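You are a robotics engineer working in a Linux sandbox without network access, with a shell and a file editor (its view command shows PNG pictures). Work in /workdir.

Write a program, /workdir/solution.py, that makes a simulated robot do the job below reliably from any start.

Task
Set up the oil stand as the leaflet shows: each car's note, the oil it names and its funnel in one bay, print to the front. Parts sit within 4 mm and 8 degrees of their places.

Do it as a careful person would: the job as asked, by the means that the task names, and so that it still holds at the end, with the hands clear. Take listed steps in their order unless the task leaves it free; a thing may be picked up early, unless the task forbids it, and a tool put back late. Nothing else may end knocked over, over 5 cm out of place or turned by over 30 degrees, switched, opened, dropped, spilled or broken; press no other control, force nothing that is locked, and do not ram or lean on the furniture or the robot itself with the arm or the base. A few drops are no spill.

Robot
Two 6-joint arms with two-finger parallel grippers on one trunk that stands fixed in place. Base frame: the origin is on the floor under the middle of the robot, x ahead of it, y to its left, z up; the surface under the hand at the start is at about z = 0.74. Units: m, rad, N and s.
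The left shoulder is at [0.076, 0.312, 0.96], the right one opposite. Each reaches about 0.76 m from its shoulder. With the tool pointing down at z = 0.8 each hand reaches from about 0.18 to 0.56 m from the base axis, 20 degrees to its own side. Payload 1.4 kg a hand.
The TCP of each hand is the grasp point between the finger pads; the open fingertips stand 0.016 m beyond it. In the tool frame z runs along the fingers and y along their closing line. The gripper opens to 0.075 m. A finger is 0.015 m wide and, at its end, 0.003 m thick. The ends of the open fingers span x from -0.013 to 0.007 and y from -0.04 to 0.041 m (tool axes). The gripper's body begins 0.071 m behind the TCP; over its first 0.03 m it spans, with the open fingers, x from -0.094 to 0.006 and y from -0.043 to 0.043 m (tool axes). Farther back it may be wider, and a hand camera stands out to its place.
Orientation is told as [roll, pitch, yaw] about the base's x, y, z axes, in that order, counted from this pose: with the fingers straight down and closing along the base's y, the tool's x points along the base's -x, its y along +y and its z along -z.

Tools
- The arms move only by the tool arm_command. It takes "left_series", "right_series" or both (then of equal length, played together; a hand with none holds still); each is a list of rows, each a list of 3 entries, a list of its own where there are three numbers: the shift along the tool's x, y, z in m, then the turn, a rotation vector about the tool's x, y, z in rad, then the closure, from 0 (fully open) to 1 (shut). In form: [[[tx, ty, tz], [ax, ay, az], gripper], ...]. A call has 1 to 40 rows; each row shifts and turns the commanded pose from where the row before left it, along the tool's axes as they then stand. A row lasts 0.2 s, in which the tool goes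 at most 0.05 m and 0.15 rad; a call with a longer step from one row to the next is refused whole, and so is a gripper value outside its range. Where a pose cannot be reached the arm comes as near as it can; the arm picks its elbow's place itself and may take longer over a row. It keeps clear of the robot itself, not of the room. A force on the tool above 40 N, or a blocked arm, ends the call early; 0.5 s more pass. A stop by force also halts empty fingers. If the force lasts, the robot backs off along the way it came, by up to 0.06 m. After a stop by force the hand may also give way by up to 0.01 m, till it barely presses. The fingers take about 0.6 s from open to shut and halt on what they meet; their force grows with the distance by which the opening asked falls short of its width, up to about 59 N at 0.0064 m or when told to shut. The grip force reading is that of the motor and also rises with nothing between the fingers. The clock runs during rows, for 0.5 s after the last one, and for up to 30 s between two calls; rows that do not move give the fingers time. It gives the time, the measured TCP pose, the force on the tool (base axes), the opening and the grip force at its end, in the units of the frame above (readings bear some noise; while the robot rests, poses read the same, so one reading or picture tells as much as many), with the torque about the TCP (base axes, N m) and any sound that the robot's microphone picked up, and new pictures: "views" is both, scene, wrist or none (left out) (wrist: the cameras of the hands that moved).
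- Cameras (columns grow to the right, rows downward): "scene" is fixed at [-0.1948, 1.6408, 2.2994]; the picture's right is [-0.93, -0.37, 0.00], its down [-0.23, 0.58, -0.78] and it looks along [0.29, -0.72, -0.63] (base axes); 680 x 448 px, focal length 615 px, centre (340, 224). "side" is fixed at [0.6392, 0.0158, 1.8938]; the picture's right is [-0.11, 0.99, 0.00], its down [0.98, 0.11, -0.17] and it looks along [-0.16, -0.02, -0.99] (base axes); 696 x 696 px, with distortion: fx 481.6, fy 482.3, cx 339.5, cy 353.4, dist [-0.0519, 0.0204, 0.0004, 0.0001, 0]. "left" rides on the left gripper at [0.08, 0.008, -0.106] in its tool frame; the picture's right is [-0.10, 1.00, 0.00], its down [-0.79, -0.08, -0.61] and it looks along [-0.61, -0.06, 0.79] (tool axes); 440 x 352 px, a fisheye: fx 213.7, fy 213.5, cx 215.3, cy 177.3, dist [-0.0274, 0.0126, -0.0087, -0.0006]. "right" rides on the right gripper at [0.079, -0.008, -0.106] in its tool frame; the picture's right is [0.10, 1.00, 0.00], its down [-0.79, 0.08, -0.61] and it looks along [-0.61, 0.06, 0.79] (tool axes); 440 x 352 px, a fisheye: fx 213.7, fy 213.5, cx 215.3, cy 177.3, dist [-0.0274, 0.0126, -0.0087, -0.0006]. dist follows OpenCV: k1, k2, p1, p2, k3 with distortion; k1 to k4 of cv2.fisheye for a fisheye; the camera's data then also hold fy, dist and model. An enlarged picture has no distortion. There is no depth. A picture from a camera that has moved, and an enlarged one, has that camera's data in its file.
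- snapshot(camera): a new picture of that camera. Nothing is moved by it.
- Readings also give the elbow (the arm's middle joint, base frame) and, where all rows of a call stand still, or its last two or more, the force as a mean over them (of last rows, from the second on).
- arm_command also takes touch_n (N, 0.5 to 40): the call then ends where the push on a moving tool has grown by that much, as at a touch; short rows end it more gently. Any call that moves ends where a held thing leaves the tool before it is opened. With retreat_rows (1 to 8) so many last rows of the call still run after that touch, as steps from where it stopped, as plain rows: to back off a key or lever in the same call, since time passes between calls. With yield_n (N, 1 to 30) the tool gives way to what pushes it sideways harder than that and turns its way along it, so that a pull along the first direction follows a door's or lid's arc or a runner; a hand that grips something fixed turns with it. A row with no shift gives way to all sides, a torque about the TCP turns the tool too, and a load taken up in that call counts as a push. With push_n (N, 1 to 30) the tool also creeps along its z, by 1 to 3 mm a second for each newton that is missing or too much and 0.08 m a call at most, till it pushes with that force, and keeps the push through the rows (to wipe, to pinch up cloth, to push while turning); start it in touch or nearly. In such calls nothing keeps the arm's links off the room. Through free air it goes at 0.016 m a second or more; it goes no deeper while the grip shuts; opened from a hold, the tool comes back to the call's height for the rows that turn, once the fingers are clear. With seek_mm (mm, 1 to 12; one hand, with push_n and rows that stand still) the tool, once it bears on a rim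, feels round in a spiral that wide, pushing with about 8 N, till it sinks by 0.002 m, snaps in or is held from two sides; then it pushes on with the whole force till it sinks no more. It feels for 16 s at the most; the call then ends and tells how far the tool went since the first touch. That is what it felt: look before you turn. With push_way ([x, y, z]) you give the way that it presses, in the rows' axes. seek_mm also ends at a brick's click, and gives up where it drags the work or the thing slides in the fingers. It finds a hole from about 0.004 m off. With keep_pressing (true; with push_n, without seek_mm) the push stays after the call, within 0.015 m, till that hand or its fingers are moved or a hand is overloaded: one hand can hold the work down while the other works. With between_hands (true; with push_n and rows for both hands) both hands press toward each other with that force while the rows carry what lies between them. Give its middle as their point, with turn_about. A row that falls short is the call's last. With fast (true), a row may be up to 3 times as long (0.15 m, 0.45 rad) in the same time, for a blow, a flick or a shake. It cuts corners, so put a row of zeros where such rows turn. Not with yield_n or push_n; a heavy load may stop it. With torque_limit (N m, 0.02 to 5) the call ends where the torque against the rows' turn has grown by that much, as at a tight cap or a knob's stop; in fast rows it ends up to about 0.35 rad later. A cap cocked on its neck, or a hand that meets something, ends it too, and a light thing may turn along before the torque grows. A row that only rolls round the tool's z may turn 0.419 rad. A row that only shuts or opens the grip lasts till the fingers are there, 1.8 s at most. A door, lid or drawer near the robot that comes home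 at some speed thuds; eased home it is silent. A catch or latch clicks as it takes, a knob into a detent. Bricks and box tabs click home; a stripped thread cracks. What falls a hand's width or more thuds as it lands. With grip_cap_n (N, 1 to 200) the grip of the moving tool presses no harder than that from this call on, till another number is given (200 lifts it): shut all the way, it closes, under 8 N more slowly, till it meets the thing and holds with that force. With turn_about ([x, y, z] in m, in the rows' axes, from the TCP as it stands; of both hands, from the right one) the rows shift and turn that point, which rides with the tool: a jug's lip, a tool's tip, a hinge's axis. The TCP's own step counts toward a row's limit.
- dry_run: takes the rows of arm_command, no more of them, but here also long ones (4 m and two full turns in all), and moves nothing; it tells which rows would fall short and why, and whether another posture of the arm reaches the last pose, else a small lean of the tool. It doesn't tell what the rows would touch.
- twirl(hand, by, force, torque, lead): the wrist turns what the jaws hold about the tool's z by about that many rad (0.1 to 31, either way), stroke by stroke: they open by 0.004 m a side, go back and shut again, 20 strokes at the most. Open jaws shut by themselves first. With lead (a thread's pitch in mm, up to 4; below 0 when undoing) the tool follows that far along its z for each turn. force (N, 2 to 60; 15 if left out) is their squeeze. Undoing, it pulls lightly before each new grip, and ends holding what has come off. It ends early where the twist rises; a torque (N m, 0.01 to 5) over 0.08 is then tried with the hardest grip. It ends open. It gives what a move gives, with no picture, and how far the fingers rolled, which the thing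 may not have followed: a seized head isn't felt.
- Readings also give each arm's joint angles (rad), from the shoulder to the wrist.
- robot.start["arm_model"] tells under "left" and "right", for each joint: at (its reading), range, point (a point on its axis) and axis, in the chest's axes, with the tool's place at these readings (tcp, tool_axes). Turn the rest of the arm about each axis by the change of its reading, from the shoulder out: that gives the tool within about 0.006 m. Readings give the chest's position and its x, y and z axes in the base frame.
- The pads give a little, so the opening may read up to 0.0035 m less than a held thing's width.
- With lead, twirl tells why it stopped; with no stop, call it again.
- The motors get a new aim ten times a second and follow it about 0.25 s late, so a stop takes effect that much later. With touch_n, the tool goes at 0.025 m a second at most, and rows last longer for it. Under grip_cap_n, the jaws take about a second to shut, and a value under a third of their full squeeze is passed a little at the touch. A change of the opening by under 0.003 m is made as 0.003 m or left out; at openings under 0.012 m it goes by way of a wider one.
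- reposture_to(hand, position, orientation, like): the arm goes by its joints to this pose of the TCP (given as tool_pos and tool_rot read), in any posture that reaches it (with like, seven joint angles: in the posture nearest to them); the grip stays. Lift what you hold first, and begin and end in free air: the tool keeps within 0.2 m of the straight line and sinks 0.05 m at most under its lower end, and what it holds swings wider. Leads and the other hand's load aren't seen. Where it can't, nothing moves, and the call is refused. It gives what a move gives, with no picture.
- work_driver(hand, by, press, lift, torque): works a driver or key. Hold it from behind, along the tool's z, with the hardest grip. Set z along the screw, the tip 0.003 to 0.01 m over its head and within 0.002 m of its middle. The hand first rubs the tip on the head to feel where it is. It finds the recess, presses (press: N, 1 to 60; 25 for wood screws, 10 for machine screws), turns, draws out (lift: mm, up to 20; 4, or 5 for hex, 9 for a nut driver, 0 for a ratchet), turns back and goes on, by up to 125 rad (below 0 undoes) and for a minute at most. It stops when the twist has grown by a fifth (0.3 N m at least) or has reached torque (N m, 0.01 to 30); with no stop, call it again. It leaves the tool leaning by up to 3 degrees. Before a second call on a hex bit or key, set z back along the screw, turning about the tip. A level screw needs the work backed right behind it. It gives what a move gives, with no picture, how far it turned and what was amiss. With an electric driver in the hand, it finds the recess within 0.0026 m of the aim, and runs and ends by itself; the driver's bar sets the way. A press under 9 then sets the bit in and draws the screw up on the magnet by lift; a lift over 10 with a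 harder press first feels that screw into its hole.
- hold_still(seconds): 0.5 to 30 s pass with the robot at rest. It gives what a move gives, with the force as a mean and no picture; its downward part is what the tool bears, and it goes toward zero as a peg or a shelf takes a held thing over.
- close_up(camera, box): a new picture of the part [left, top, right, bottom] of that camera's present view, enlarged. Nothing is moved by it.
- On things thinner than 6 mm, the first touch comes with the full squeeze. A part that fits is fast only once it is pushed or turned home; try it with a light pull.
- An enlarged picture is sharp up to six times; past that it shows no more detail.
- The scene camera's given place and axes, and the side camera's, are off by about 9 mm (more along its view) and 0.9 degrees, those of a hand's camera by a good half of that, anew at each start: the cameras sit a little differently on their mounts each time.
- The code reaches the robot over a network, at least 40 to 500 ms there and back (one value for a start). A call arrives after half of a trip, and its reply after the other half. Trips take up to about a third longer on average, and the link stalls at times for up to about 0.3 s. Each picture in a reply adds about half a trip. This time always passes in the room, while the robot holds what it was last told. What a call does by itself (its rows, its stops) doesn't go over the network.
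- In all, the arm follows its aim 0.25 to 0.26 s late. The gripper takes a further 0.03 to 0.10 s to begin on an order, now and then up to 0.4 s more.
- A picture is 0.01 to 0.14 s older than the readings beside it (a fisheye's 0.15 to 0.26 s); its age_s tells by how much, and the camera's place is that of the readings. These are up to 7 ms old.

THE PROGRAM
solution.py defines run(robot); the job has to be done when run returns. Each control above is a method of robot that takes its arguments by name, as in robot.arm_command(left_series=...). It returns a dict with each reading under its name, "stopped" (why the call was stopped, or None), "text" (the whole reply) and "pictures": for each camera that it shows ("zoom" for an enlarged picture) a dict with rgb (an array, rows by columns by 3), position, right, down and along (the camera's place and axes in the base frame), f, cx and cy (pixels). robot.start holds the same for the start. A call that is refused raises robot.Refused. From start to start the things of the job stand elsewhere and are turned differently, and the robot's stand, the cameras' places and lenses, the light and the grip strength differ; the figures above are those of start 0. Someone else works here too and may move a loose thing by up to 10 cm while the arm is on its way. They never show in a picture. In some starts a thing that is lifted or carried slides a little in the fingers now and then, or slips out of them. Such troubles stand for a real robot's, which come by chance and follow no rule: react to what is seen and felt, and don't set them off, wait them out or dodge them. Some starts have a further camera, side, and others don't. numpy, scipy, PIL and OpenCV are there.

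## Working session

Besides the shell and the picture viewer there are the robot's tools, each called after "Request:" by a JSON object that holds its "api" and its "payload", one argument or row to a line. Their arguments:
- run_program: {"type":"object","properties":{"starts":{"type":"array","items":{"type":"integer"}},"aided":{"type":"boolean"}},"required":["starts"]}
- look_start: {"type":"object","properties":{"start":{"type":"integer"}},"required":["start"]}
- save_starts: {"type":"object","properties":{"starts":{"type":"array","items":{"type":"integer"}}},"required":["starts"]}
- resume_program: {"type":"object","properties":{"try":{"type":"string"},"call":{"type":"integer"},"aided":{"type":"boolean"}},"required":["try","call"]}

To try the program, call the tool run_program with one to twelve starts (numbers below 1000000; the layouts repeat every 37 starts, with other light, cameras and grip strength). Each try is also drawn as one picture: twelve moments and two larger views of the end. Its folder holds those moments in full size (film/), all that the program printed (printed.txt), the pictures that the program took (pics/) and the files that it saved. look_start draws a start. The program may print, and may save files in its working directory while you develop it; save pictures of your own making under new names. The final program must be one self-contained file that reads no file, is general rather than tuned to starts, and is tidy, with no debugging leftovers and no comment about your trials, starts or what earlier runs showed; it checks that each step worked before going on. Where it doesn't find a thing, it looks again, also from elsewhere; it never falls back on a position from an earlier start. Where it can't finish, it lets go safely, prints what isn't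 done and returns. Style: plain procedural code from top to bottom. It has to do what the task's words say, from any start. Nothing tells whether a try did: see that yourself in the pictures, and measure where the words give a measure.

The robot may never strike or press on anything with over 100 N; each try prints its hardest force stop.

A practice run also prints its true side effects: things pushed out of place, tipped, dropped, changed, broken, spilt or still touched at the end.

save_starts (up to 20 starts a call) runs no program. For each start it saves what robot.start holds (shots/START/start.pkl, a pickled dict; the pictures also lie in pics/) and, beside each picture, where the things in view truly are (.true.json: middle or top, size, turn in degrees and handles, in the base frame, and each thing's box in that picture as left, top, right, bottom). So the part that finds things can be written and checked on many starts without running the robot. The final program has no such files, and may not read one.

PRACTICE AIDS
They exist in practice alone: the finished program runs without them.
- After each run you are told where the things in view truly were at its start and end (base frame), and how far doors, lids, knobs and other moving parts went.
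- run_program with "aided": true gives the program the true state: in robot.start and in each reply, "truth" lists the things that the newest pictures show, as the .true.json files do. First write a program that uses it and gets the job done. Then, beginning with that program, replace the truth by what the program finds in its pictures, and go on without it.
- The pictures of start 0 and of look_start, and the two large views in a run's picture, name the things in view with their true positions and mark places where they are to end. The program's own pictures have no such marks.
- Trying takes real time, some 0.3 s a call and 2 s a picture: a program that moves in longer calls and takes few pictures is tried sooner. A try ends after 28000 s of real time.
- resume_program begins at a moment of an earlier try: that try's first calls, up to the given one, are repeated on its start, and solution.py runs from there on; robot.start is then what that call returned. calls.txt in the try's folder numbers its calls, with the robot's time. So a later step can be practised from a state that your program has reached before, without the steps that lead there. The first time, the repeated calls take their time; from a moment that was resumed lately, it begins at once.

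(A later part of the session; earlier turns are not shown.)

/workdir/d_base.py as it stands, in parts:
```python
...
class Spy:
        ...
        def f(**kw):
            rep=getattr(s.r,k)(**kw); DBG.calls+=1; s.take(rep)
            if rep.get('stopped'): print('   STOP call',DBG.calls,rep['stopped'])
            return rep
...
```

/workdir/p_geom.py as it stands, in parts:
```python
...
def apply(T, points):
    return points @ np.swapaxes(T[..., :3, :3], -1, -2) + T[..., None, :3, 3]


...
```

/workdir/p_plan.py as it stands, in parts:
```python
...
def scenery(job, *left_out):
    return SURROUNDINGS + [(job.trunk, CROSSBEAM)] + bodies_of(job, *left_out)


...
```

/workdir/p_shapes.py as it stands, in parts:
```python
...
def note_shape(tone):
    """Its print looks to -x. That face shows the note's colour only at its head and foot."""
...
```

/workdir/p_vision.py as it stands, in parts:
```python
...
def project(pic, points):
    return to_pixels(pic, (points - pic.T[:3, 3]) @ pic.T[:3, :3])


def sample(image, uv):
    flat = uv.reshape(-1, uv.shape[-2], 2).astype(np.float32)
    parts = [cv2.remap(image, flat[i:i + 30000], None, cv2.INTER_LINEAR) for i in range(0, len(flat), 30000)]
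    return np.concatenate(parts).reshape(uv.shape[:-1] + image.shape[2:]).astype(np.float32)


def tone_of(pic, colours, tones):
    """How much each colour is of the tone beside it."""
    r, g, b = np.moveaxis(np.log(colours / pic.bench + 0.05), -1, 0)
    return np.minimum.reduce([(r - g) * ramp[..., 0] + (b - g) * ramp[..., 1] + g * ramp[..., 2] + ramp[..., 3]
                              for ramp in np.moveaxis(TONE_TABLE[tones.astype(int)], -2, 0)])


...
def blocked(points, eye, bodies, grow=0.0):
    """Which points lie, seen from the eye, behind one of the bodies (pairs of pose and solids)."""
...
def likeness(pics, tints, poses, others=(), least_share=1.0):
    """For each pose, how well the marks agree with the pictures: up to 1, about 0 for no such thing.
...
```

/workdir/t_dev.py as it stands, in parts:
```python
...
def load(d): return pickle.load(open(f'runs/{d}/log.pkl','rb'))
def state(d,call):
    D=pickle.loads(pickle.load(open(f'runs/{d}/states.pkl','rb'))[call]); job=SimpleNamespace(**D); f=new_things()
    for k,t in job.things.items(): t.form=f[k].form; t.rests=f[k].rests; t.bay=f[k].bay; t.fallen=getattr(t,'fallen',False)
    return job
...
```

Request:
{"api": "run_program", "payload": {
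  "starts": [50],
  "aided": true
}}

```text
start 50: the program crashed; ended at 399 s after 52 calls; force stops 0; side effects: none; picture: runs/034_start50/film.png
truly, at the start (base frame, m): drip tray middle [0.308, 0.164, 0.749], turned -81.0 degrees; funnel rail middle [0.229, 0.106, 0.746], turned -91.0 degrees; orange oil note middle [0.41, 0.265, 0.768], turned -90.0 degrees; small grey oil bottle middle [0.557, 0.041, 0.813], turned -160.0 degrees; small orange funnel middle [0.445, -0.182, 0.76], turned 33.0 degrees; blue oil note middle [0.368, 0.265, 0.768], turned -90.0 degrees; small blue oil bottle middle [0.554, 0.198, 0.813], turned 172.0 degrees; small blue funnel middle [0.53, -0.182, 0.76], turned 33.0 degrees; green oil note middle [0.452, 0.265, 0.768], turned -90.0 degrees; small green oil bottle middle [0.633, -0.262, 0.813], turned -117.0 degrees; small green funnel middle [0.35, -0.182, 0.76], turned 147.0 degrees; measuring glass middle [0.285, -0.328, 0.782], turned -90.0 degrees; measuring glass middle [0.22, -0.328, 0.782], turned -90.0 degrees; orange flow cup middle [0.359, -0.328, 0.771], turned -90.0 degrees; small red oil bottle middle [0.645, 0.312, 0.813], turned -90.0 degrees; red flow cup middle [0.427, -0.328, 0.771], turned -90.0 degrees
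truly, at the end (base frame, m): drip tray middle [0.308, 0.164, 0.749], turned -81.0 degrees; funnel rail middle [0.229, 0.106, 0.746], turned -91.0 degrees; orange oil note middle [0.41, 0.265, 0.768], turned -90.0 degrees; small grey oil bottle middle [0.557, 0.041, 0.813], turned -160.0 degrees; small orange funnel middle [0.445, -0.182, 0.76], turned 33.0 degrees; blue oil note middle [0.368, 0.265, 0.768], turned -90.0 degrees; small blue oil bottle middle [0.554, 0.198, 0.813], turned 172.0 degrees; small blue funnel middle [0.53, -0.182, 0.76], turned 33.0 degrees; green oil note middle [0.452, 0.265, 0.768], turned -90.0 degrees; small green oil bottle middle [0.633, -0.262, 0.813], turned -117.0 degrees; small green funnel middle [0.35, -0.182, 0.76], turned 147.0 degrees; measuring glass middle [0.22, -0.328, 0.782], turned -90.0 degrees; measuring glass middle [0.285, -0.328, 0.782], turned -90.0 degrees; orange flow cup middle [0.359, -0.328, 0.771], turned -90.0 degrees; red flow cup middle [0.427, -0.328, 0.771], turned -90.0 degrees; measuring glass middle [0.22, -0.396, 0.782], turned -90.0 degrees
truly, parts that move: spray bottle trigger turns from 0 (shut) to 20 (open) degrees: -0 at the start, -0 to -0 on the way, -0 at the end
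3 tilt 81
 28    93 find      green funnel  m 0.69/0.80/1071 at [ -86.6 -232.2   20.5] r [  26.7  102.2 -121.8] true [ -85.5 -232.    20. ] yaw 147 tilt 81
 30   121 find      green funnel  m 0.68/0.79/1174 at [ -86.5 -232.3   20.5] r [  26.7  102.2 -121.8] true [ -85.5 -232.    20. ] yaw 147 tilt 81
 30   121 find      note rack     m 0.80/0.80/731 at [-25.6 215.    7. ] r [0.  0.  0.1] 
 30   121 find      funnel rail   m 0.87/0.87/1818 at [-206.6   55.9    6.1] r [-0.   0.  -0.5] true [-206.5   56.     6. ] yaw -91 tilt 0
 30   121 find      drip tray     m 0.60/0.60/2152 at [-127.8  114.1    9. ] r [0.  0.  9.2] true [-127.5  114.     9. ] yaw -81 tilt 0
 30   121 find      orange note   m 0.02/0.58/548 at [-26.  214.6  28. ] r [ 0.  0. -0.] true [-25.5 215.   28. ] yaw -90 tilt 0
 33   137 find      orange note   m 0.08/0.59/636 at [-25.9 215.   28.1] r [ 0.  -0.  -0.2] true [-25.5 215.   28. ] yaw -90 tilt 0
 35   147 find      orange note   m 0.11/0.59/725 at [-25.8 215.   28.1] r [ 0.  -0.  -0.1] true [-25.5 215.   28. ] yaw -90 tilt 0
 37   153 find      orange note   m 0.09/0.58/777 at [-25.5 215.   28.1] r [0.  0.  0.4] true [-25.5 215.   28. ] yaw -90 tilt 0
 39   191 find      orange note   m 0.13/0.60/866 at [-25.6 215.1  28. ] r [0.  0.  0.3] true [-25.5 215.   28. ] yaw -90 tilt 0
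 41   227 find      orange note   m 0.16/0.59/955 at [-25.5 215.2  28. ] r [0.  0.  0.2] true [-25.5 215.   28. ] yaw -90 tilt 0
 43   263 find      orange note   m 0.14/0.60/1001 at [-25.7 215.1  28.1] r [0.  0.  0.1] true [-25.5 215.   28. ] yaw -90 tilt 0
 46   309 find      orange note   m 0.14/0.61/1018 at [-25.7 215.1  28.1] r [0.  0.  0.1] true [-25.5 215.   28. ] yaw -90 tilt 0
 49   354 find      orange note   m 0.16/0.60/1092 at [-25.7 215.1  28.1] r [0.  0.  0.2] true [-25.5 215.   28. ] yaw -90 tilt 0
Traceback (most recent call last):
  File "solution.py", line 2028, in run
    job=DBG.job=new_job(Spy(robot)); find_all(job)
                                     ~~~~~~~~^^^^^
  File "solution.py", line 1366, in find_all
    find(job, thing, pics)
    ~~~~^^^^^^^^^^^^^^^^^^
  File "solution.py", line 1349, in find
    raise Setback(f"the {thing.name} is not to be found")
<run_path>.Setback: SETBACK call 52 the orange note is not to be found
```

```bash
cd /workdir; ./pr 034_start50 'PLAN|SETB|MOVED|STOP|DONE|find|Error|CPU' | cut -c1-150
```

```text
 28 93 find grey bottle m 0.62/0.62/1526 at [121.5 -8.7 72.8] r [-0 0 -69.1] true [121.5 -9 73.] yaw -160 tilt 0
 28 93 find blue bottle m 0.66/0.70/1273 at [119.1 148.8 72.9] r [-0 0 -96.3] true [118.5 148 73.] yaw 172 tilt 0
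 28 93 find green bottle m 0.67/0.67/1141 at [197.7 -311.7 72.9] r [0 0 -29.4] true [197.5 -312 73.] yaw -117 tilt 0
 28 93 find red bottle m 0.65/0.65/978 at [209 262 72.9] r [-0 0 -2.2] true [209.5 262 73.] yaw -90 tilt 0 OLD
 28 93 find orange funnel m 0.65/0.73/1403 at [10 -232.1 20.8] r [16.6 -109.2 129.6] true [9.5 -232 20.] yaw 33 tilt 81
 28 93 find blue funnel m 0.78/0.78/1119 at [95 -232.4 20.8] r [16.8 -109.3 129.8] true [94.5 -232 20.] yaw 33 tilt 81
 28 93 find green funnel m 0.69/0.80/1071 at [-86.6 -232.2 20.5] r [26.7 102.2 -121.8] true [-85.5 -232 20.] yaw 147 tilt 81
 30 121 find green funnel m 0.68/0.79/1174 at [-86.5 -232.3 20.5] r [26.7 102.2 -121.8] true [-85.5 -232 20.] yaw 147 tilt 81
 30 121 find note rack m 0.80/0.80/731 at [-25.6 215 7.] r [0 0 0.1] 
 30 121 find funnel rail m 0.87/0.87/1818 at [-206.6 55.9 6.1] r [-0 0 -0.5] true [-206.5 56 6.] yaw -91 tilt 0
 30 121 find drip tray m 0.60/0.60/2152 at [-127.8 114.1 9.] r [0 0 9.2] true [-127.5 114 9.] yaw -81 tilt 0
 30 121 find orange note m 0.02/0.58/548 at [-26 214.6 28.] r [0 0 -0.] true [-25.5 215 28.] yaw -90 tilt 0
 33 137 find orange note m 0.08/0.59/636 at [-25.9 215 28.1] r [0 -0 -0.2] true [-25.5 215 28.] yaw -90 tilt 0
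 35 147 find orange note m 0.11/0.59/725 at [-25.8 215 28.1] r [0 -0 -0.1] true [-25.5 215 28.] yaw -90 tilt 0
 37 153 find orange note m 0.09/0.58/777 at [-25.5 215 28.1] r [0 0 0.4] true [-25.5 215 28.] yaw -90 tilt 0
 39 191 find orange note m 0.13/0.60/866 at [-25.6 215.1 28.] r [0 0 0.3] true [-25.5 215 28.] yaw -90 tilt 0
 41 227 find orange note m 0.16/0.59/955 at [-25.5 215.2 28.] r [0 0 0.2] true [-25.5 215 28.] yaw -90 tilt 0
 43 263 find orange note m 0.14/0.60/1001 at [-25.7 215.1 28.1] r [0 0 0.1] true [-25.5 215 28.] yaw -90 tilt 0
 46 309 find orange note m 0.14/0.61/1018 at [-25.7 215.1 28.1] r [0 0 0.1] true [-25.5 215 28.] yaw -90 tilt 0
 49 354 find orange note m 0.16/0.60/1092 at [-25.7 215.1 28.1] r [0 0 0.2] true [-25.5 215 28.] yaw -90 tilt 0
<run_path>.Setback: SETBACK call 52 the orange note is not to be found
```

```bash
cd /workdir && ls runs/034_start50 runs/*/survey_pics.pkl; cat > t19.py <<'EOF'
old=note_shape
def variants(tone):
    top=np.linspace(-30,30,9)
    yield 'now',note_shape(tone)['marks']
for d in ('030_start41','030_start42','030_start48','027_start1','027_start10','026_start3','026_start9'):
    try: pics=pickle.load(open(f'runs/{d}/survey_pics.pkl','rb'))
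    except Exception: continue
    if not pics: continue
    job=state(d,min(pickle.load(open(f'runs/{d}/states.pkl','rb'))))
    for nm in ('orange note','blue note','green note'):
        t=job.things[nm]; M=t.form['marks']; oth=scenery(job,t)[1:]
        P=apply(t.T,M[:,:3]); V=[];S=[]
        for p in pics:
            uv=project(p,P)[None]; fr=sample(p.free,uv)[0]*~blocked(P,p.T[:3,3],oth); V.append(np.clip(tone_of(p,sample(p.rgb,uv)[0],M[:,3]),0,1)); S.append(fr)
        V,S=np.array(V),np.array(S)
        groups=[M[:,2].round(3)==.046,(M[:,4]>0)&(M[:,2]<.005),(M[:,4]>0)&(M[:,2].round(3)==.009),(M[:,4]<0)&(M[:,2]<0),(M[:,4]<0)&(M[:,2]>.05),(M[:,4]<0)&(np.abs(M[:,1])>.04)]
        print(d,nm,'like %.2f'%likeness(pics,M,t.T[None],oth,.5)[0],' '.join('%.2f(%.1f)'%((V*S)[:,g].sum()/max(S[:,g].sum(),1),S[:,g].sum()/g.sum()) for g in groups),'per pic',np.array([likeness([p],M,t.T[None],oth,.5)[0] for p in pics]).round(1))
EOF
./mk t19.py
```

```text
runs/021_start17/survey_pics.pkl
runs/022_start17/survey_pics.pkl
runs/022_start2/survey_pics.pkl
runs/024_start17/survey_pics.pkl
runs/025_start17/survey_pics.pkl
runs/026_start3/survey_pics.pkl
runs/026_start9/survey_pics.pkl
runs/027_start1/survey_pics.pkl
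runs/027_start10/survey_pics.pkl
runs/028_start10/survey_pics.pkl
runs/029_start10/survey_pics.pkl
runs/030_start41/survey_pics.pkl
runs/030_start42/survey_pics.pkl
runs/030_start48/survey_pics.pkl
runs/031_start41/survey_pics.pkl
runs/032_start41/survey_pics.pkl
runs/033_start41/survey_pics.pkl

runs/034_start50:
calls.txt
film
film.png
pics
printed.txt
solution.py
030_start41 orange note like 0.16 0.33(9.8) 0.00(0.0) 0.00(7.4) 0.00(0.0) 0.10(9.6) 0.00(8.5) per pic [ 0.2  0.1 -0.2  0.7  0.6  0.3 -0.  -0.   0.3  0.1 -0.  -0.2]
030_start41 blue note like 0.32 0.61(9.1) 0.00(0.0) 0.13(6.2) 0.00(0.0) 0.30(8.8) 0.06(7.7) per pic [ 0.4  0.5  0.5  0.4  0.5  0.3  0.2  0.   0.2  0.6 -0.  -0.2]
030_start41 green note like 0.55 0.80(9.9) 0.00(0.0) 0.23(6.4) 0.00(0.0) 0.32(10.0) 0.05(8.5) per pic [ 0.5  0.5  0.6  0.8  0.7  0.7  0.5  0.5  0.6  0.8 -0.   0. ]
030_start42 orange note like 0.13 0.32(10.8) 0.00(0.0) 0.00(7.0) 0.00(0.0) 0.11(10.6) 0.01(9.0) per pic [ 0.2  0.3  0.9  0.2  0.5 -0.1 -0.   0.1  0.1  0.  -0.3 -0. ]
030_start42 blue note like 0.31 0.57(10.2) 0.00(0.0) 0.06(7.0) 0.00(0.0) 0.23(9.8) 0.04(8.3) per pic [0.5 0.5 0.8 0.5 0.4 0.3 0.1 0.  0.3 0.  0.1 0.4]
030_start42 green note like 0.53 0.73(10.6) 0.00(0.0) 0.26(6.4) 0.00(0.0) 0.30(10.3) 0.04(9.2) per pic [0.5 0.6 1.  0.8 0.7 0.5 0.5 0.1 0.8 0.5 0.2 0.2]
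030_start48 orange note like 0.16 0.36(8.6) 0.00(0.0) 0.00(5.6) 0.00(0.0) 0.13(8.7) 0.01(7.7) per pic [ 0.3  0.4  0.6 -0.2  0.3  0.3 -0.1  0.   0.   0.1  0.1  0. ]
030_start48 blue note like 0.34 0.59(9.5) 0.00(0.0) 0.03(4.8) 0.00(0.0) 0.22(9.2) 0.04(7.8) per pic [ 0.5  0.5  0.7  0.4  0.3  0.4  0.1  0.2 -0.   0.6  0.4  0. ]
030_start48 green note like 0.51 0.73(9.9) 0.00(0.0) 0.27(5.2) 0.00(0.0) 0.27(9.5) 0.04(8.3) per pic [ 0.5  0.6  1.   0.5  0.8  0.8  0.4 -0.2  0.2  0.6  0.8  0. ]
027_start1 orange note like 0.24 0.48(8.8) 0.00(0.0) 0.00(8.8) 0.00(0.0) 0.22(8.5) 0.00(7.3) per pic [ 0.1  0.4  0.1  0.7  0.5 -0.1  0.   0.  -0.1  0.   0.1  0.2]
027_start1 blue note like 0.34 0.61(7.3) 0.00(0.0) 0.10(7.8) 0.00(0.0) 0.29(7.5) 0.03(6.7) per pic [ 0.4  0.4  0.4  0.4  0.4  0.4  0.2  0.  -0.1  0.   0.1  0. ]
027_start1 green note like 0.55 0.81(8.8) 0.00(0.0) 0.34(8.4) 0.00(0.0) 0.37(8.8) 0.11(8.0) per pic [0.5 0.5 0.6 0.8 0.1 0.5 0.5 0.5 0.5 0.  0.  0.6]
027_start10 orange note like 0.13 0.27(9.4) 0.00(0.0) 0.00(6.2) 0.00(0.0) 0.05(9.7) 0.00(7.8) per pic [ 0.1 -0.2  0.6  0.5 -0.   0.3  0.2  0.2  0.1  0.1 -0.2  0.1]
027_start10 blue note like 0.31 0.53(9.5) 0.00(0.0) 0.02(8.2) 0.00(0.0) 0.17(9.2) 0.03(7.7) per pic [ 0.5  0.2  0.6  0.4  0.2  0.4  0.2  0.   0.5  0.  -0.1  0.1]
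027_start10 green note like 0.56 0.82(11.0) 0.00(0.0) 0.23(5.6) 0.00(0.0) 0.32(10.7) 0.06(8.3) per pic [0.4 0.6 0.7 0.8 0.5 0.9 0.4 0.5 0.8 0.8 0.4 0.7]
026_start3 orange note like 0.01 0.24(11.5) 0.00(0.0) 0.00(9.2) 0.00(0.0) 0.15(10.5) 0.02(9.2) per pic [-0.   0.3 -0.1 -0.1  0.2  0.1 -0.1 -0.2 -0.2  0.4 -0.  -0.1]
026_start3 blue note like 0.28 0.50(11.1) 0.00(0.0) 0.12(8.6) 0.00(0.1) 0.21(11.1) 0.04(9.2) per pic [ 0.4  0.4  0.4  0.5  0.4  0.3  0.  -0.  -0.1  0.5  0.1  0.5]
026_start3 green note like 0.51 0.81(9.5) 0.00(0.0) 0.16(8.4) 0.00(0.0) 0.37(9.0) 0.05(8.3) per pic [ 0.5  0.5  0.8  0.7  0.3  0.5  0.4  0.1 -0.1  0.7  0.4  0.5]
026_start9 orange note like 0.09 0.28(10.5) 0.00(0.0) 0.00(5.4) 0.00(0.0) 0.11(10.5) 0.01(8.8) per pic [ 0.4  0.4  0.8 -0.1  0.  -0.2 -0.  -0.1  0.1  0.1  0.3 -0.1]
026_start9 blue note like 0.34 0.54(9.5) 0.00(0.0) 0.23(4.2) 0.00(0.0) 0.21(9.6) 0.06(8.0) per pic [ 0.2  0.5  0.6  0.5  0.1  0.8  0.2 -0.   0.3  0.2  0.6 -0.1]
026_start9 green note like 0.48 0.81(11.1) 0.00(0.0) 0.01(6.2) 0.00(0.0) 0.34(10.9) 0.07(9.2) per pic [0.5 0.5 0.8 0.4 0.2 0.6 0.5 0.6 0.5 0.6 0.8 0.5]
```

```bash
cd /workdir && ls && wc -l p_*.py && cat mk && cat p_geom.py p_shapes.py
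```

```text
__pycache__
bak
d_a.py
d_b.py
d_base.py
d_drop.py
d_e1.py
d_r.py
d_rr.py
d_survey.py
drop
ex1.py
ex2.py
ex3.py
ex4.py
ex5.py
ex_base.py
fitstand.py
handview.py
kin0.py
mk
mont.py
old_grasp.py
p_calib.py
p_find.py
p_geom.py
p_grasp.py
p_job.py
p_move.py
p_plan.py
p_shapes.py
p_vision.py
piclib.py
pics
pr
res
runs
shots
solution.py
start0
t1.py
t10.py
t11.py
t12.py
t13.py
t14.py
t15.py
t16.py
t17.py
t18.py
t19.py
t2.py
t3.py
t4.py
t4e.py
t5.py
t6.py
t7.py
t8.py
t9.py
t9b.py
t_dev.py
t_edit.py
t_run.py
t_run_8605.py
truthlib.py
v
  104 p_calib.py
  337 p_find.py
  131 p_geom.py
  297 p_grasp.py
  260 p_job.py
  188 p_move.py
  182 p_plan.py
  249 p_shapes.py
  176 p_vision.py
 1924 total
#!/bin/bash
cd /workdir
parts=$(ls -U p_geom.py p_shapes.py p_vision.py p_calib.py p_plan.py p_move.py p_find.py p_grasp.py p_job.py 2>/dev/null)
if [ "$1" = sol ]; then shift; cat $parts "$@" > solution.py; python -m py_compile solution.py
else t=$1; shift; cat $parts t_dev.py $t > t_run_$$.py; OMP_NUM_THREADS=1 OPENBLAS_NUM_THREADS=1 python t_run_$$.py "$@"; rm t_run_$$.py; fi
from types import SimpleNamespace

import cv2
import numpy as np
from scipy.ndimage import distance_transform_edt
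from scipy.sparse.csgraph import dijkstra
from scipy.spatial import ConvexHull
from scipy.spatial.transform import Rotation

RANDOM = np.random.default_rng(1)

# ---------------------------------------------------------------- poses

X, Y, Z = np.eye(3)
DOWN = np.diag([-1.0, 1.0, -1.0])


def vec(*values):
    return np.array(values, float)


def unit(v):
    return v / np.maximum(np.linalg.norm(v, axis=-1, keepdims=True), 1e-12)


def pose(R=np.eye(3), p=(0.0, 0.0, 0.0)):
    R, p = np.asarray(R, float), np.asarray(p, float)
    T = np.zeros(np.broadcast_shapes(R.shape[:-2], p.shape[:-1]) + (4, 4))
    T[..., :3, :3], T[..., :3, 3], T[..., 3, 3] = R, p, 1.0
    return T


def shift(p):
    return pose(p=p)


def spin(w):
    return pose(Rotation.from_rotvec(w.reshape(-1, 3)).as_matrix().reshape(w.shape + (3,)))


def turn(axis, angle):
    return spin(np.asarray(angle, float)[..., None] * axis)


def inv(T):
    R = np.swapaxes(T[..., :3, :3], -1, -2)
    return pose(R, -(R @ T[..., :3, 3:])[..., 0])


def apply(T, points):
    return points @ np.swapaxes(T[..., :3, :3], -1, -2) + T[..., None, :3, 3]


def rotvec(T):
    return Rotation.from_matrix(T[..., :3, :3].reshape(-1, 3, 3)).as_rotvec().reshape(T.shape[:-2] + (3,))


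def step(d):
    """The pose of a shift d[:3] and a rotation vector d[3:]."""
    return pose(spin(d[..., 3:])[..., :3, :3], d[..., :3])


def unstep(T):
    return np.concatenate([T[..., :3, 3], rotvec(T)], -1)


def apart(A, B):
    """Distance and angle between poses."""
    d = unstep(inv(A) @ B)
    return np.linalg.norm(d[..., :3], axis=-1), np.linalg.norm(d[..., 3:], axis=-1)


def dots(*axes):
    """Every combination of the given values, one in each row."""
    return np.stack(np.meshgrid(*[np.asarray(a, float) for a in axes], indexing="ij"), -1).reshape(-1, len(axes))


# ---------------------------------------------------------------- kinematics

SIDE = {"left": 1.0, "right": -1.0}
UPPER, FORE, FORE_BEND, WRIST = 0.264, 0.25224, 0.24017, 0.074
GRIP_POINT = vec(0.044, 0.0, 0.1663)
LOW = vec(-2.5, -0.75, 0.50, -1.535, -1.53, -2.059)
HIGH = vec(2.5, 2.05, 3.05, 1.535, 1.53, 2.059)


def arm_root(hand):
    return vec(0.06, 0.3 * SIDE[hand], 0.96)


def joint_frames(hand, q):
    """Frames at the six joints and at the TCP. Joints: swing, three pitches, side bend, roll."""
    q = np.asarray(q, float)
    swing = shift(arm_root(hand)) @ turn(Z, q[..., 0])
    shoulder = swing @ shift(0.02 * X) @ turn(Y, q[..., 1])
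    elbow = shoulder @ shift(UPPER * Z) @ turn(Y, q[..., 2] - FORE_BEND)
    pitch = elbow @ shift(FORE * Z) @ turn(Y, q[..., 3] + FORE_BEND - np.pi)
    bend = pitch @ shift(-WRIST * Z) @ turn(X, q[..., 4])
    roll = bend @ turn(Z, q[..., 5])
    return [swing, shoulder, elbow, pitch, bend, roll, roll @ pose(DOWN, DOWN @ GRIP_POINT)]


def forward(hand, q):
    return joint_frames(hand, q)[-1]


def inverse(hand, T):
    """Joint angles for tool poses, and how far (rad) they stay within the joints' ranges."""
    wrist = T[..., :3, 3] - T[..., :3, :3] @ GRIP_POINT - arm_root(hand)
    swing = np.arctan2(wrist[..., 1], wrist[..., 0])
    M = turn(Z, -swing)[..., :3, :3] @ T[..., :3, :3] @ DOWN
    pitch = np.arctan2(M[..., 0, 2], M[..., 2, 2])
    out = np.hypot(wrist[..., 0], wrist[..., 1]) - 0.02 + WRIST * np.sin(pitch)
    up = wrist[..., 2] + WRIST * np.cos(pitch)
    cosine = (out ** 2 + up ** 2 - UPPER ** 2 - FORE ** 2) / (2 * UPPER * FORE)
    fold = np.arccos(np.clip(cosine, -1, 1))
    shoulder = np.arctan2(out, up) - np.arctan2(FORE * np.sin(fold), UPPER + FORE * np.cos(fold))
    elbow = fold + FORE_BEND
    q = np.stack([swing, shoulder, elbow, pitch - shoulder - elbow + np.pi,
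                  -np.arcsin(np.clip(M[..., 1, 2], -1, 1)), np.arctan2(M[..., 1, 0], M[..., 1, 1])], -1)
    return q, np.minimum(q - LOW, HIGH - q).min(-1) - np.maximum(cosine - 1, 0)


def read_pose(reply, hand):
    return pose(Rotation.from_euler("xyz", reply[hand + "_tool_rot"]).as_matrix() @ DOWN, reply[hand + "_tool_pos"])


def read_joints(reply, hand):
    q, s = np.array(reply[hand + "_joint angles"]), SIDE[hand]
    return vec(-s * q[0], q[1], q[3], q[4], s * (q[5] - np.pi / 2), s * q[6])

# ---------------------------------------------------------------- shapes
# A shape has solids (boxes with rounded upright edges: middle, half sizes, radius), edges (point,
# tangent, way out, the two faces that meet there, the tone on the inner side) and marks (point,
# tone, weight: above zero where that tone should show, below zero where it should not).

MM = 0.001

# A tone is the least of some ramps over a colour's redness, blueness and brightness (logarithms,
# reckoned against the bench) and a constant. It is about 0 on the bench and 1 on the thing.
RAMPS = {
    "light": [(0, 0, 2.9, 0)],
    "dark": [(0, 0, -2.9, 0)],
    "brown": [(6, 0, 0, -0.15), (0, 0, -2.5, 0.25), (-3, 0, 0, 2.9)],
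    "white": [(0, 4.5, 0, -0.1), (0, 0, 2.9, 1), (5, 0, 0, 2.3)],
    "steel": [(0, 4.5, 0, -0.1), (5, 0, 0, 2.3)],
    "green": [(-3.3, -3.3, 0, 0), (-6, 0, 0, 0)],
    "blue": [(-1.7, 1.7, 0, -0.6)],
    "orange": [(0, -5, 0, 0), (8, 0, 3.2, -0.2), (9, 0, 0, 0), (0, 0, 0, 1.6)],
    "vivid": [(3.3, -3.3, 1.65, -0.65), (0, 0, 0, 1.6)],
    "red": [(2.5, 0, 0, -1.3), (0, 2, 0, 1.6)],
    "grey": [(0, 0, -2.2, 0.1), (-6, 0, 0, 1.6), (5, 0, 0, 1.7)],
    "slate": [(0, 5.5, 0, 0.1), (0, 0, -2, 0.1), (5, 0, 0, 1.7)],
    "black": [(0, 0, -1.2, -0.3), (-5, 0, 0, 2)],
}
TONES = list(RAMPS)


def solid(x, y, z0, z1, hx, hy, radius=0.0):
    return vec(x, y, (z0 + z1) / 2, hx, hy, (z1 - z0) / 2, radius) * MM


def ring(hx, hy, radius, nx, ny, arc):
    """Corners of a rounded rectangle, anticlockwise."""
    points = []
    for k, count in enumerate((nx, ny, nx, ny)):
        signs = vec(*((1, 1), (-1, 1), (-1, -1), (1, -1), (1, 1))[k:k + 2])
        angles = (k + np.linspace(0, 1, arc + 1)) * np.pi / 2
        first, second = signs * (hx - radius, hy - radius)
        bend = first + radius * np.c_[np.cos(angles), np.sin(angles)]
        points += [bend[:-1], bend[-1] + np.arange(count)[:, None] / max(count, 1) * (second - first)]
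    return np.vstack(points)


def loft(sections, tone, at=(0, 0), pitch=5.0, arc=6):
    """Edges of a closed body through sections (z, half x, half y, corner radius), in mm."""
    sections = vec(*sections)
    nx, ny = np.ceil(2 * (sections[:, 1:3] - sections[:, 3:]).max(0) / pitch).astype(int)
    levels = [a + (b - a) * t for a, b in zip(sections, sections[1:])
              for t in np.linspace(0, 1, int(np.ceil((b[0] - a[0]) / pitch)), endpoint=False)] + [sections[-1]]
    V = np.array([np.insert(ring(*s[1:], nx, ny, arc) + at, 2, s[0], axis=1) for s in levels]) * MM
    W = np.roll(V, -1, 1)
    N = unit(np.cross(W[1:] - V[:-1], V[1:] - W[:-1]))
    lid = np.broadcast_to(Z, N[:1].shape)
    rows = []
    for a, b, n, m in ((V[:-1], V[1:], N, np.roll(N, 1, 1)),
                       (V, W, np.concatenate([-lid, N]), np.concatenate([N, lid]))):
        for front, back in ((n, m), (m, n)):
            rows.append(np.concatenate([(a + b) / 2, unit(b - a), n + m, front, back], -1).reshape(-1, 15))
    rows = np.vstack(rows)
    rows = rows[(rows[:, 9:12] * rows[:, 12:15]).sum(1) < 0.9999]
    return np.insert(rows, 15, TONES.index(tone), axis=1)


def outline(x, y, z, hx, hy, radius, tone, pitch=5.0):
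    """Edges of a rounded rectangle drawn on a face that looks up, in mm."""
    nx, ny = np.ceil(2 * vec(hx - radius, hy - radius) / pitch).astype(int)
    V = np.insert(ring(hx, hy, radius, nx, ny, int(np.ceil(radius / 2.5))) + (x, y), 2, z, axis=1) * MM
    W = np.roll(V, -1, 0)
    D = unit(W - V)
    return np.c_[(V + W) / 2, D, np.cross(D, Z), np.tile(vec(0, 0, 1, 0, 0, 0, TONES.index(tone)), (len(V), 1))]


def moved(edges, T):
    out = edges.copy()
    out[:, :15] = (edges[:, :15].reshape(-1, 5, 3) @ T[:3, :3].T).reshape(-1, 15)
    out[:, :3] += T[:3, 3]
    return out


def disc(z, radius):
    return z, radius, radius, radius


def hoop(z, hx, hy, radius, pitch=16.0):
    """Points round a rounded rectangle at a height."""
    nx, ny = np.ceil(2 * vec(hx - radius, hy - radius) / pitch).astype(int)
    return np.insert(ring(hx, hy, radius, nx, ny, int(np.ceil(1.6 * radius / pitch))), 2, z, axis=1)


def marks(tone, weight, *points):
    points = np.vstack(points) * MM
    return np.c_[points, np.tile(vec(TONES.index(tone), weight / len(points)), (len(points), 1))]


def shape(solids, edges, tints):
    skin = [hoop(z, *s[[3, 4, 6]], 0.01) + (*s[:2], 0)
            for s in solids for z in s[2] + np.linspace(-1, 1, 2 + int(s[5] / 0.008)) * s[5]]
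    return {"solids": np.array(solids), "edges": np.vstack(edges), "marks": np.vstack(tints), "skin": np.vstack(skin)}


# The stand's frame is the frame of the whole job. It lies on the bench under the middle of the
# stand's plate, x points to the back. Every part's own frame is parallel to it once the part is set.
BAY = {"orange": 78.0, "blue": 0.0, "green": -78.0}
PLATE, SLOT_X, POCKET_X, RAIL_X, POST_Y, POST_TOP = 10.4, -60.5, -10.5, 49.5, 123.0, 108.4


def stand_shape():
    solids = [solid(0, 0, 0, PLATE, 82.3, 132, 6), solid(SLOT_X, 0, 0, 20.9, 9, 117),
              solid(POCKET_X, 0, 0, 27.7, 28.8, 117), solid(RAIL_X, 0, 0, 16, 31.3, 117)]
    edges = [loft([(0, 82.3, 132, 6), (PLATE, 82.3, 132, 6)], "dark", pitch=7),
             outline(SLOT_X, 0, 20.9, 8.85, 116.7, 2, "light", 9),
             outline(POCKET_X, 0, 27.7, 28.8, 116.7, 2, "light", 7),
             outline(RAIL_X, 0, 16, 31, 116.7, 2, "light", 9), outline(RAIL_X, 0, 16, 26.15, 104.3, 0, "dark", 7)]
    for y in BAY.values():
        edges += [outline(SLOT_X, y, 20.9, 1.75, 35, 0, "dark", 7), outline(POCKET_X, y, 27.7, 22.5, 30.5, 0, "dark"),
                  outline(-76.5, y, PLATE, 5.6, 31, 0, "light", 4)]
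    for side in (-1, 1):
        y = side * POST_Y
        solids += [solid(RAIL_X, y, 0, POST_TOP, 7, 7, 7), solid(RAIL_X, y, 0, 125.4, 4, 4, 4)]
        edges += [outline(RAIL_X, y, POST_TOP, 7, 7, 7, "white"), outline(-75.5, side * 124, 11.4, 6, 6, 6, "light")]
    inside = np.vstack([hoop(10, 79, 129, 6), hoop(10, 74, 124, 6), hoop(10, 60, 110, 6, 30)])
    tints = [marks("brown", 1, inside[(inside[:, 0] > -68) | (np.abs(np.abs(inside[:, 1]) - 39) < 7)]),
             marks("brown", -1, hoop(3, 87, 137, 9), hoop(0, 94, 144, 14, 24), hoop(0, 108, 158, 20, 30))]
    return {**shape(solids, edges, tints), "hides_itself": True}


def tray_shape():
    tints = [marks("steel", 1, hoop(9, 13, 92, 0, 14)), marks("steel", -1, hoop(9, 33, 112, 0, 20), hoop(9, 9, 124, 0, 250))]
    edges = [outline(0, 0, 18, 24.3, 102.3, 6, "steel"), outline(0, 0, 18, 21.6, 99.6, 4, "dark")]
    return shape([solid(0, 0, 0, 18, 24.5, 102.5, 6)], edges, tints)


def rail_shape():
    holes = [(y, 10.45) for y in BAY.values()] + [(y, 4.6) for y in (-POST_Y, POST_Y)]
    edges = [outline(0, 0, 12, 20, 133, 5.6, "white")] + [outline(0, y, 12, r, r, r, "dark") for y, r in holes]
    tints = [marks("white", 1, hoop(12, 15, 128, 0, 16)), marks("white", -0.7, hoop(6, 30, 143, 0, 24)),
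             marks("white", -0.3, *[hoop(12, 4, 4, 0) + (0, y, 0) for y in BAY.values()])]
    return shape([solid(0, 0, 0, 12, 20, 133, 5.6)], edges, tints)


FUNNEL = [disc(0, 4.25), disc(86, 9.65), disc(139, 25.15), disc(142, 27.6)]
TAB = dots(np.linspace(-11.2, 11.2, 9), (-31.5, -34, -36.5), [141]) * MM


def funnel_shape(tone):
    """Its frame lies in the tip, z points to the mouth, the tab to -y."""
    def hoops(heights, grow, pitch):
        return [hoop(*disc(z, np.interp(z, *vec(*FUNNEL).T[:2]) + grow), pitch) for z in heights]
    solids = [solid(0, 0, low, *disc(high, r)) for low, high, r in
              ((0, 40, 6.5), (40, 88, 10), (88, 106, 15), (106, 124, 21), (124, 142, 28))]
    tints = [marks(tone, 1, *hoops((6, 25, 45, 65, 85), -4, 30), *hoops((105, 122, 137), -5, 16)),
             marks(tone, -1, *hoops((5, 35, 65, 90, 115, 138), 9, 30), [(0, 0, -10)] * 3, hoop(*disc(156, 20), 30))]
    tab = loft([(140.2, 7, 7, 2), (142, 7, 7, 2)], tone, (0, -31.1), 1.5, 2)
    cone, lip = (loft(sections, tone, pitch=4, arc=8) for sections in (FUNNEL[:3], [disc(139, 26.7), FUNNEL[3]]))
    edges = [cone[cone[:, 2] < 0.138], lip[lip[:, 2] > 0.141], tab[tab[:, 1] < -0.029]]
    return shape(solids + [solid(0, -32, 139, 142, 7, 6)], edges, tints)


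def bottle_shape(tone, cap):
    """Its label looks to -x."""
    body = loft([(0, 17.5, 25.5, 10), (3.5, 21, 29, 12.5), (100, 21, 29, 12.5), (105, 20.1, 28, 11.5), disc(119.5, 10.5)], tone)
    body = body[((body[:, 9:12] * body[:, 12:15]).sum(1) > 0.3) & (body[:, 2] < 0.117) | (body[:, 2] < 1e-4)]
    solids = [solid(0, 0, 0, 106, 21, 29, 12), solid(0, 0, 106, 114, 17, 22, 12), solid(0, 0, 114, 146, 15, 15, 15)]
    tints = [marks(tone, 0.5, *[hoop(z, 16, 24, 10, 20) for z in (9, 22, 100)]),
             marks(cap, 0.5, hoop(*disc(133, 10)), hoop(*disc(142, 10))),
             marks(cap, -0.5, *[hoop(z, 29, 37, 18, 30) for z in (2, 50, 100)]), marks(cap, -0.5, hoop(*disc(146, 24)))]
    shoulder = outline(0, 0, 105, 20.1, 28, 11.5, "light", 4)
    shoulder[:, 9:12] = shoulder[:, 6:9]
    label = [outline(62.7, 0, 21, 32.2, half, 0, "brown", 7) for half in (19.5, 23.4)] + [outline(84, 0, 21, 9.2, 9.2, 9.2, "light")]
    label = moved(np.vstack(label), turn(Y, -np.pi / 2))
    edges = [body, shoulder, label, loft([disc(128.5, 14.9), disc(145.3, 14.9)], cap, pitch=4)]
    return {**shape(solids, edges, tints), "print": dots([-21], np.linspace(-13, 13, 5), np.linspace(36, 86, 8)) * MM}


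def note_shape(tone):
    """Its print looks to -x. That face shows the note's colour only at its head and foot."""
    top = np.linspace(-30, 30, 9)
    body = loft([(0, 1, 34, 0), (48, 1, 34, 0)], tone, pitch=2, arc=0)
    field = moved(outline(27.3, 0, 1, 13.8, 30, 0, tone, 3), turn(Y, -np.pi / 2))
    field[:, 6:9] *= -1
    edges = [body[np.abs(body[:, 2] - 0.024) > 0.012], field[np.abs(field[:, 4]) > 0.5]]
    tints = [marks(tone, 0.6, dots([0], top, [46])), marks(tone, 0.4, dots([0], top[::2], (3, 9))),
             marks(tone, -1, dots((-7, 7), top[::2], (-8, 56)), dots([0], (-43, 43), (2, 24, 46)))]
    return {**shape([solid(0, 0, 0, 48, 1, 34)], edges, tints), "print": dots([-1], top * 0.8, (21, 25, 29, 33)) * MM}


def rack_shape():
    tints = [marks("slate", 1, hoop(12, 49, 37, 0, 12)), marks("slate", -1, hoop(3, 64, 52, 0, 16))]
    return shape([solid(0, 0, 0, 14, 54, 42, 4)], [loft([(0, 54, 42, 4), (14, 54, 42, 4)], "dark")], tints)


def neighbours():
    """Room to be kept out of: the bench, the two leaflets, the viscosity rig and the shelf."""
    def leaflet(x, y):
        return [(shift(vec(x, y, 0) * MM) @ turn(Y, 0.5), np.array([solid(25, 0, 0, 305, 25, 218)])),
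                (np.eye(4), np.array([solid(x + 100, y, 0, 8, 100, 218)]))]
    rig = [solid(-185, -600, 0, 86, 85, 240), solid(-42, -412, 0, 57, 62, 61), solid(-130, -800, 0, 180, 160, 290)]
    shelf = shift(vec(-45, 435, 0) * MM) @ turn(Z, -0.285), np.array([solid(200, 400, -700, 1000, 215, 400)])
    return [(np.eye(4), np.array([solid(0, 0, -50, 0, 900, 1200)])), (np.eye(4), np.array(rig)), shelf,
            *leaflet(198, -10), *leaflet(132, -657)]


# ---------------------------------------------------------------- the hand

# Sections of a finger in the tool's frame: z, back edge, thickness, gap of the back edge off the pad.
FINGER = vec((13.7, -5.3, 2.54, 0), (6.7, -11, 3.92, 0.05), (-1.3, -18.05, 5.34, 0.22), (-11.3, -27.15, 7.02, 0.76),
             (-23.3, -37.9, 11.74, 1.5), (-35.3, -49.1, 16.91, 2.28), (-45.3, -66, 21, 2), (-50, -94, 26, 2),
             (-66, -94, 26, 2)) * MM
FINGER_FRONT, FINGER_TIP, OPENING = 0.0074, 0.016, 0.075


def finger_sections(heights):
    return np.array([np.interp(-heights, -FINGER[:, 0], column) for column in FINGER.T[1:]])


def finger_shape(width):
    """The outlines of the fingers as the hand's camera sees them."""
    z = np.linspace(0.013, -0.035, 25)
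    back, thick, gap = finger_sections(z)
    edges, tints = [], []
    for side in (-1, 1):
        for x, y, way in ((FINGER_FRONT + 0 * z, thick, side * Y), (back, gap, -side * Y)):
            V = np.c_[x, side * (width / 2 + y), z]
            edges.append(np.c_[(V[1:] + V[:-1]) / 2, unit(V[1:] - V[:-1]),
                               np.tile([*way, *X, 0, 0, 0, TONES.index("black")], (len(z) - 1, 1))])
            tints += [marks("black", 0.2, (V[3::2] - 0.0015 * way) / MM), marks("black", -0.2, (V[::2] + 0.003 * way) / MM)]
        tints += [marks("black", weight, [(1, side * (width / 2 + 0.001) / MM, z)]) for weight, z in ((0.1, 12), (-0.1, 22))]
    return {"edges": np.vstack(edges), "marks": np.vstack(tints)}


def hand_hulls(width):
    """Sets of points whose convex hulls cover the hand."""
    z = np.r_[FINGER_TIP, FINGER[:, 0]]
    back, thick, _ = finger_sections(z)
    hulls = [np.array([(x, side * (width / 2 + y), z[j]) for j in (i, i + 1)
                       for x in (FINGER_FRONT, back[j]) for y in (0, thick[j])])
             for side in (-1, 1) for i in range(len(z) - 1)]
    return hulls + [dots((-0.094, -0.04, 0.01), np.linspace(-0.05, 0.05, 5), (-0.06, -0.1, -0.14))]


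def hand_balls(width):
    """Balls (middle, radius) that fill the hand. They are a little larger the farther back they lie."""
    z = vec(14.7, 10, 5, 0, -6, -13, -21, -31, -43, -56) * MM
    balls = [(x, side * (width + thick) / 2, height, thick / 2 + 0.05 * (FINGER_TIP - height))
             for height, back, thick, _ in zip(z, *finger_sections(z)) for side in (-1, 1)
             for x in np.linspace(back + thick / 2, FINGER_FRONT - thick / 2, 5)]
    body = np.vstack([dots(np.linspace(-80, -8, 4), (-14, 14), [-82], [22]), dots(np.linspace(-88, 0, 8), (-36, 36), (-76, -93), [9])])
    rest = vec((-44, 0, -105, 36), (-44, 0, -135, 36), (0, 0, -112, 22), (28, 0, -120, 22), (55, 0, -122, 22), (82, 0, -112, 25))
    return np.vstack([balls, body * MM, rest * MM])
```

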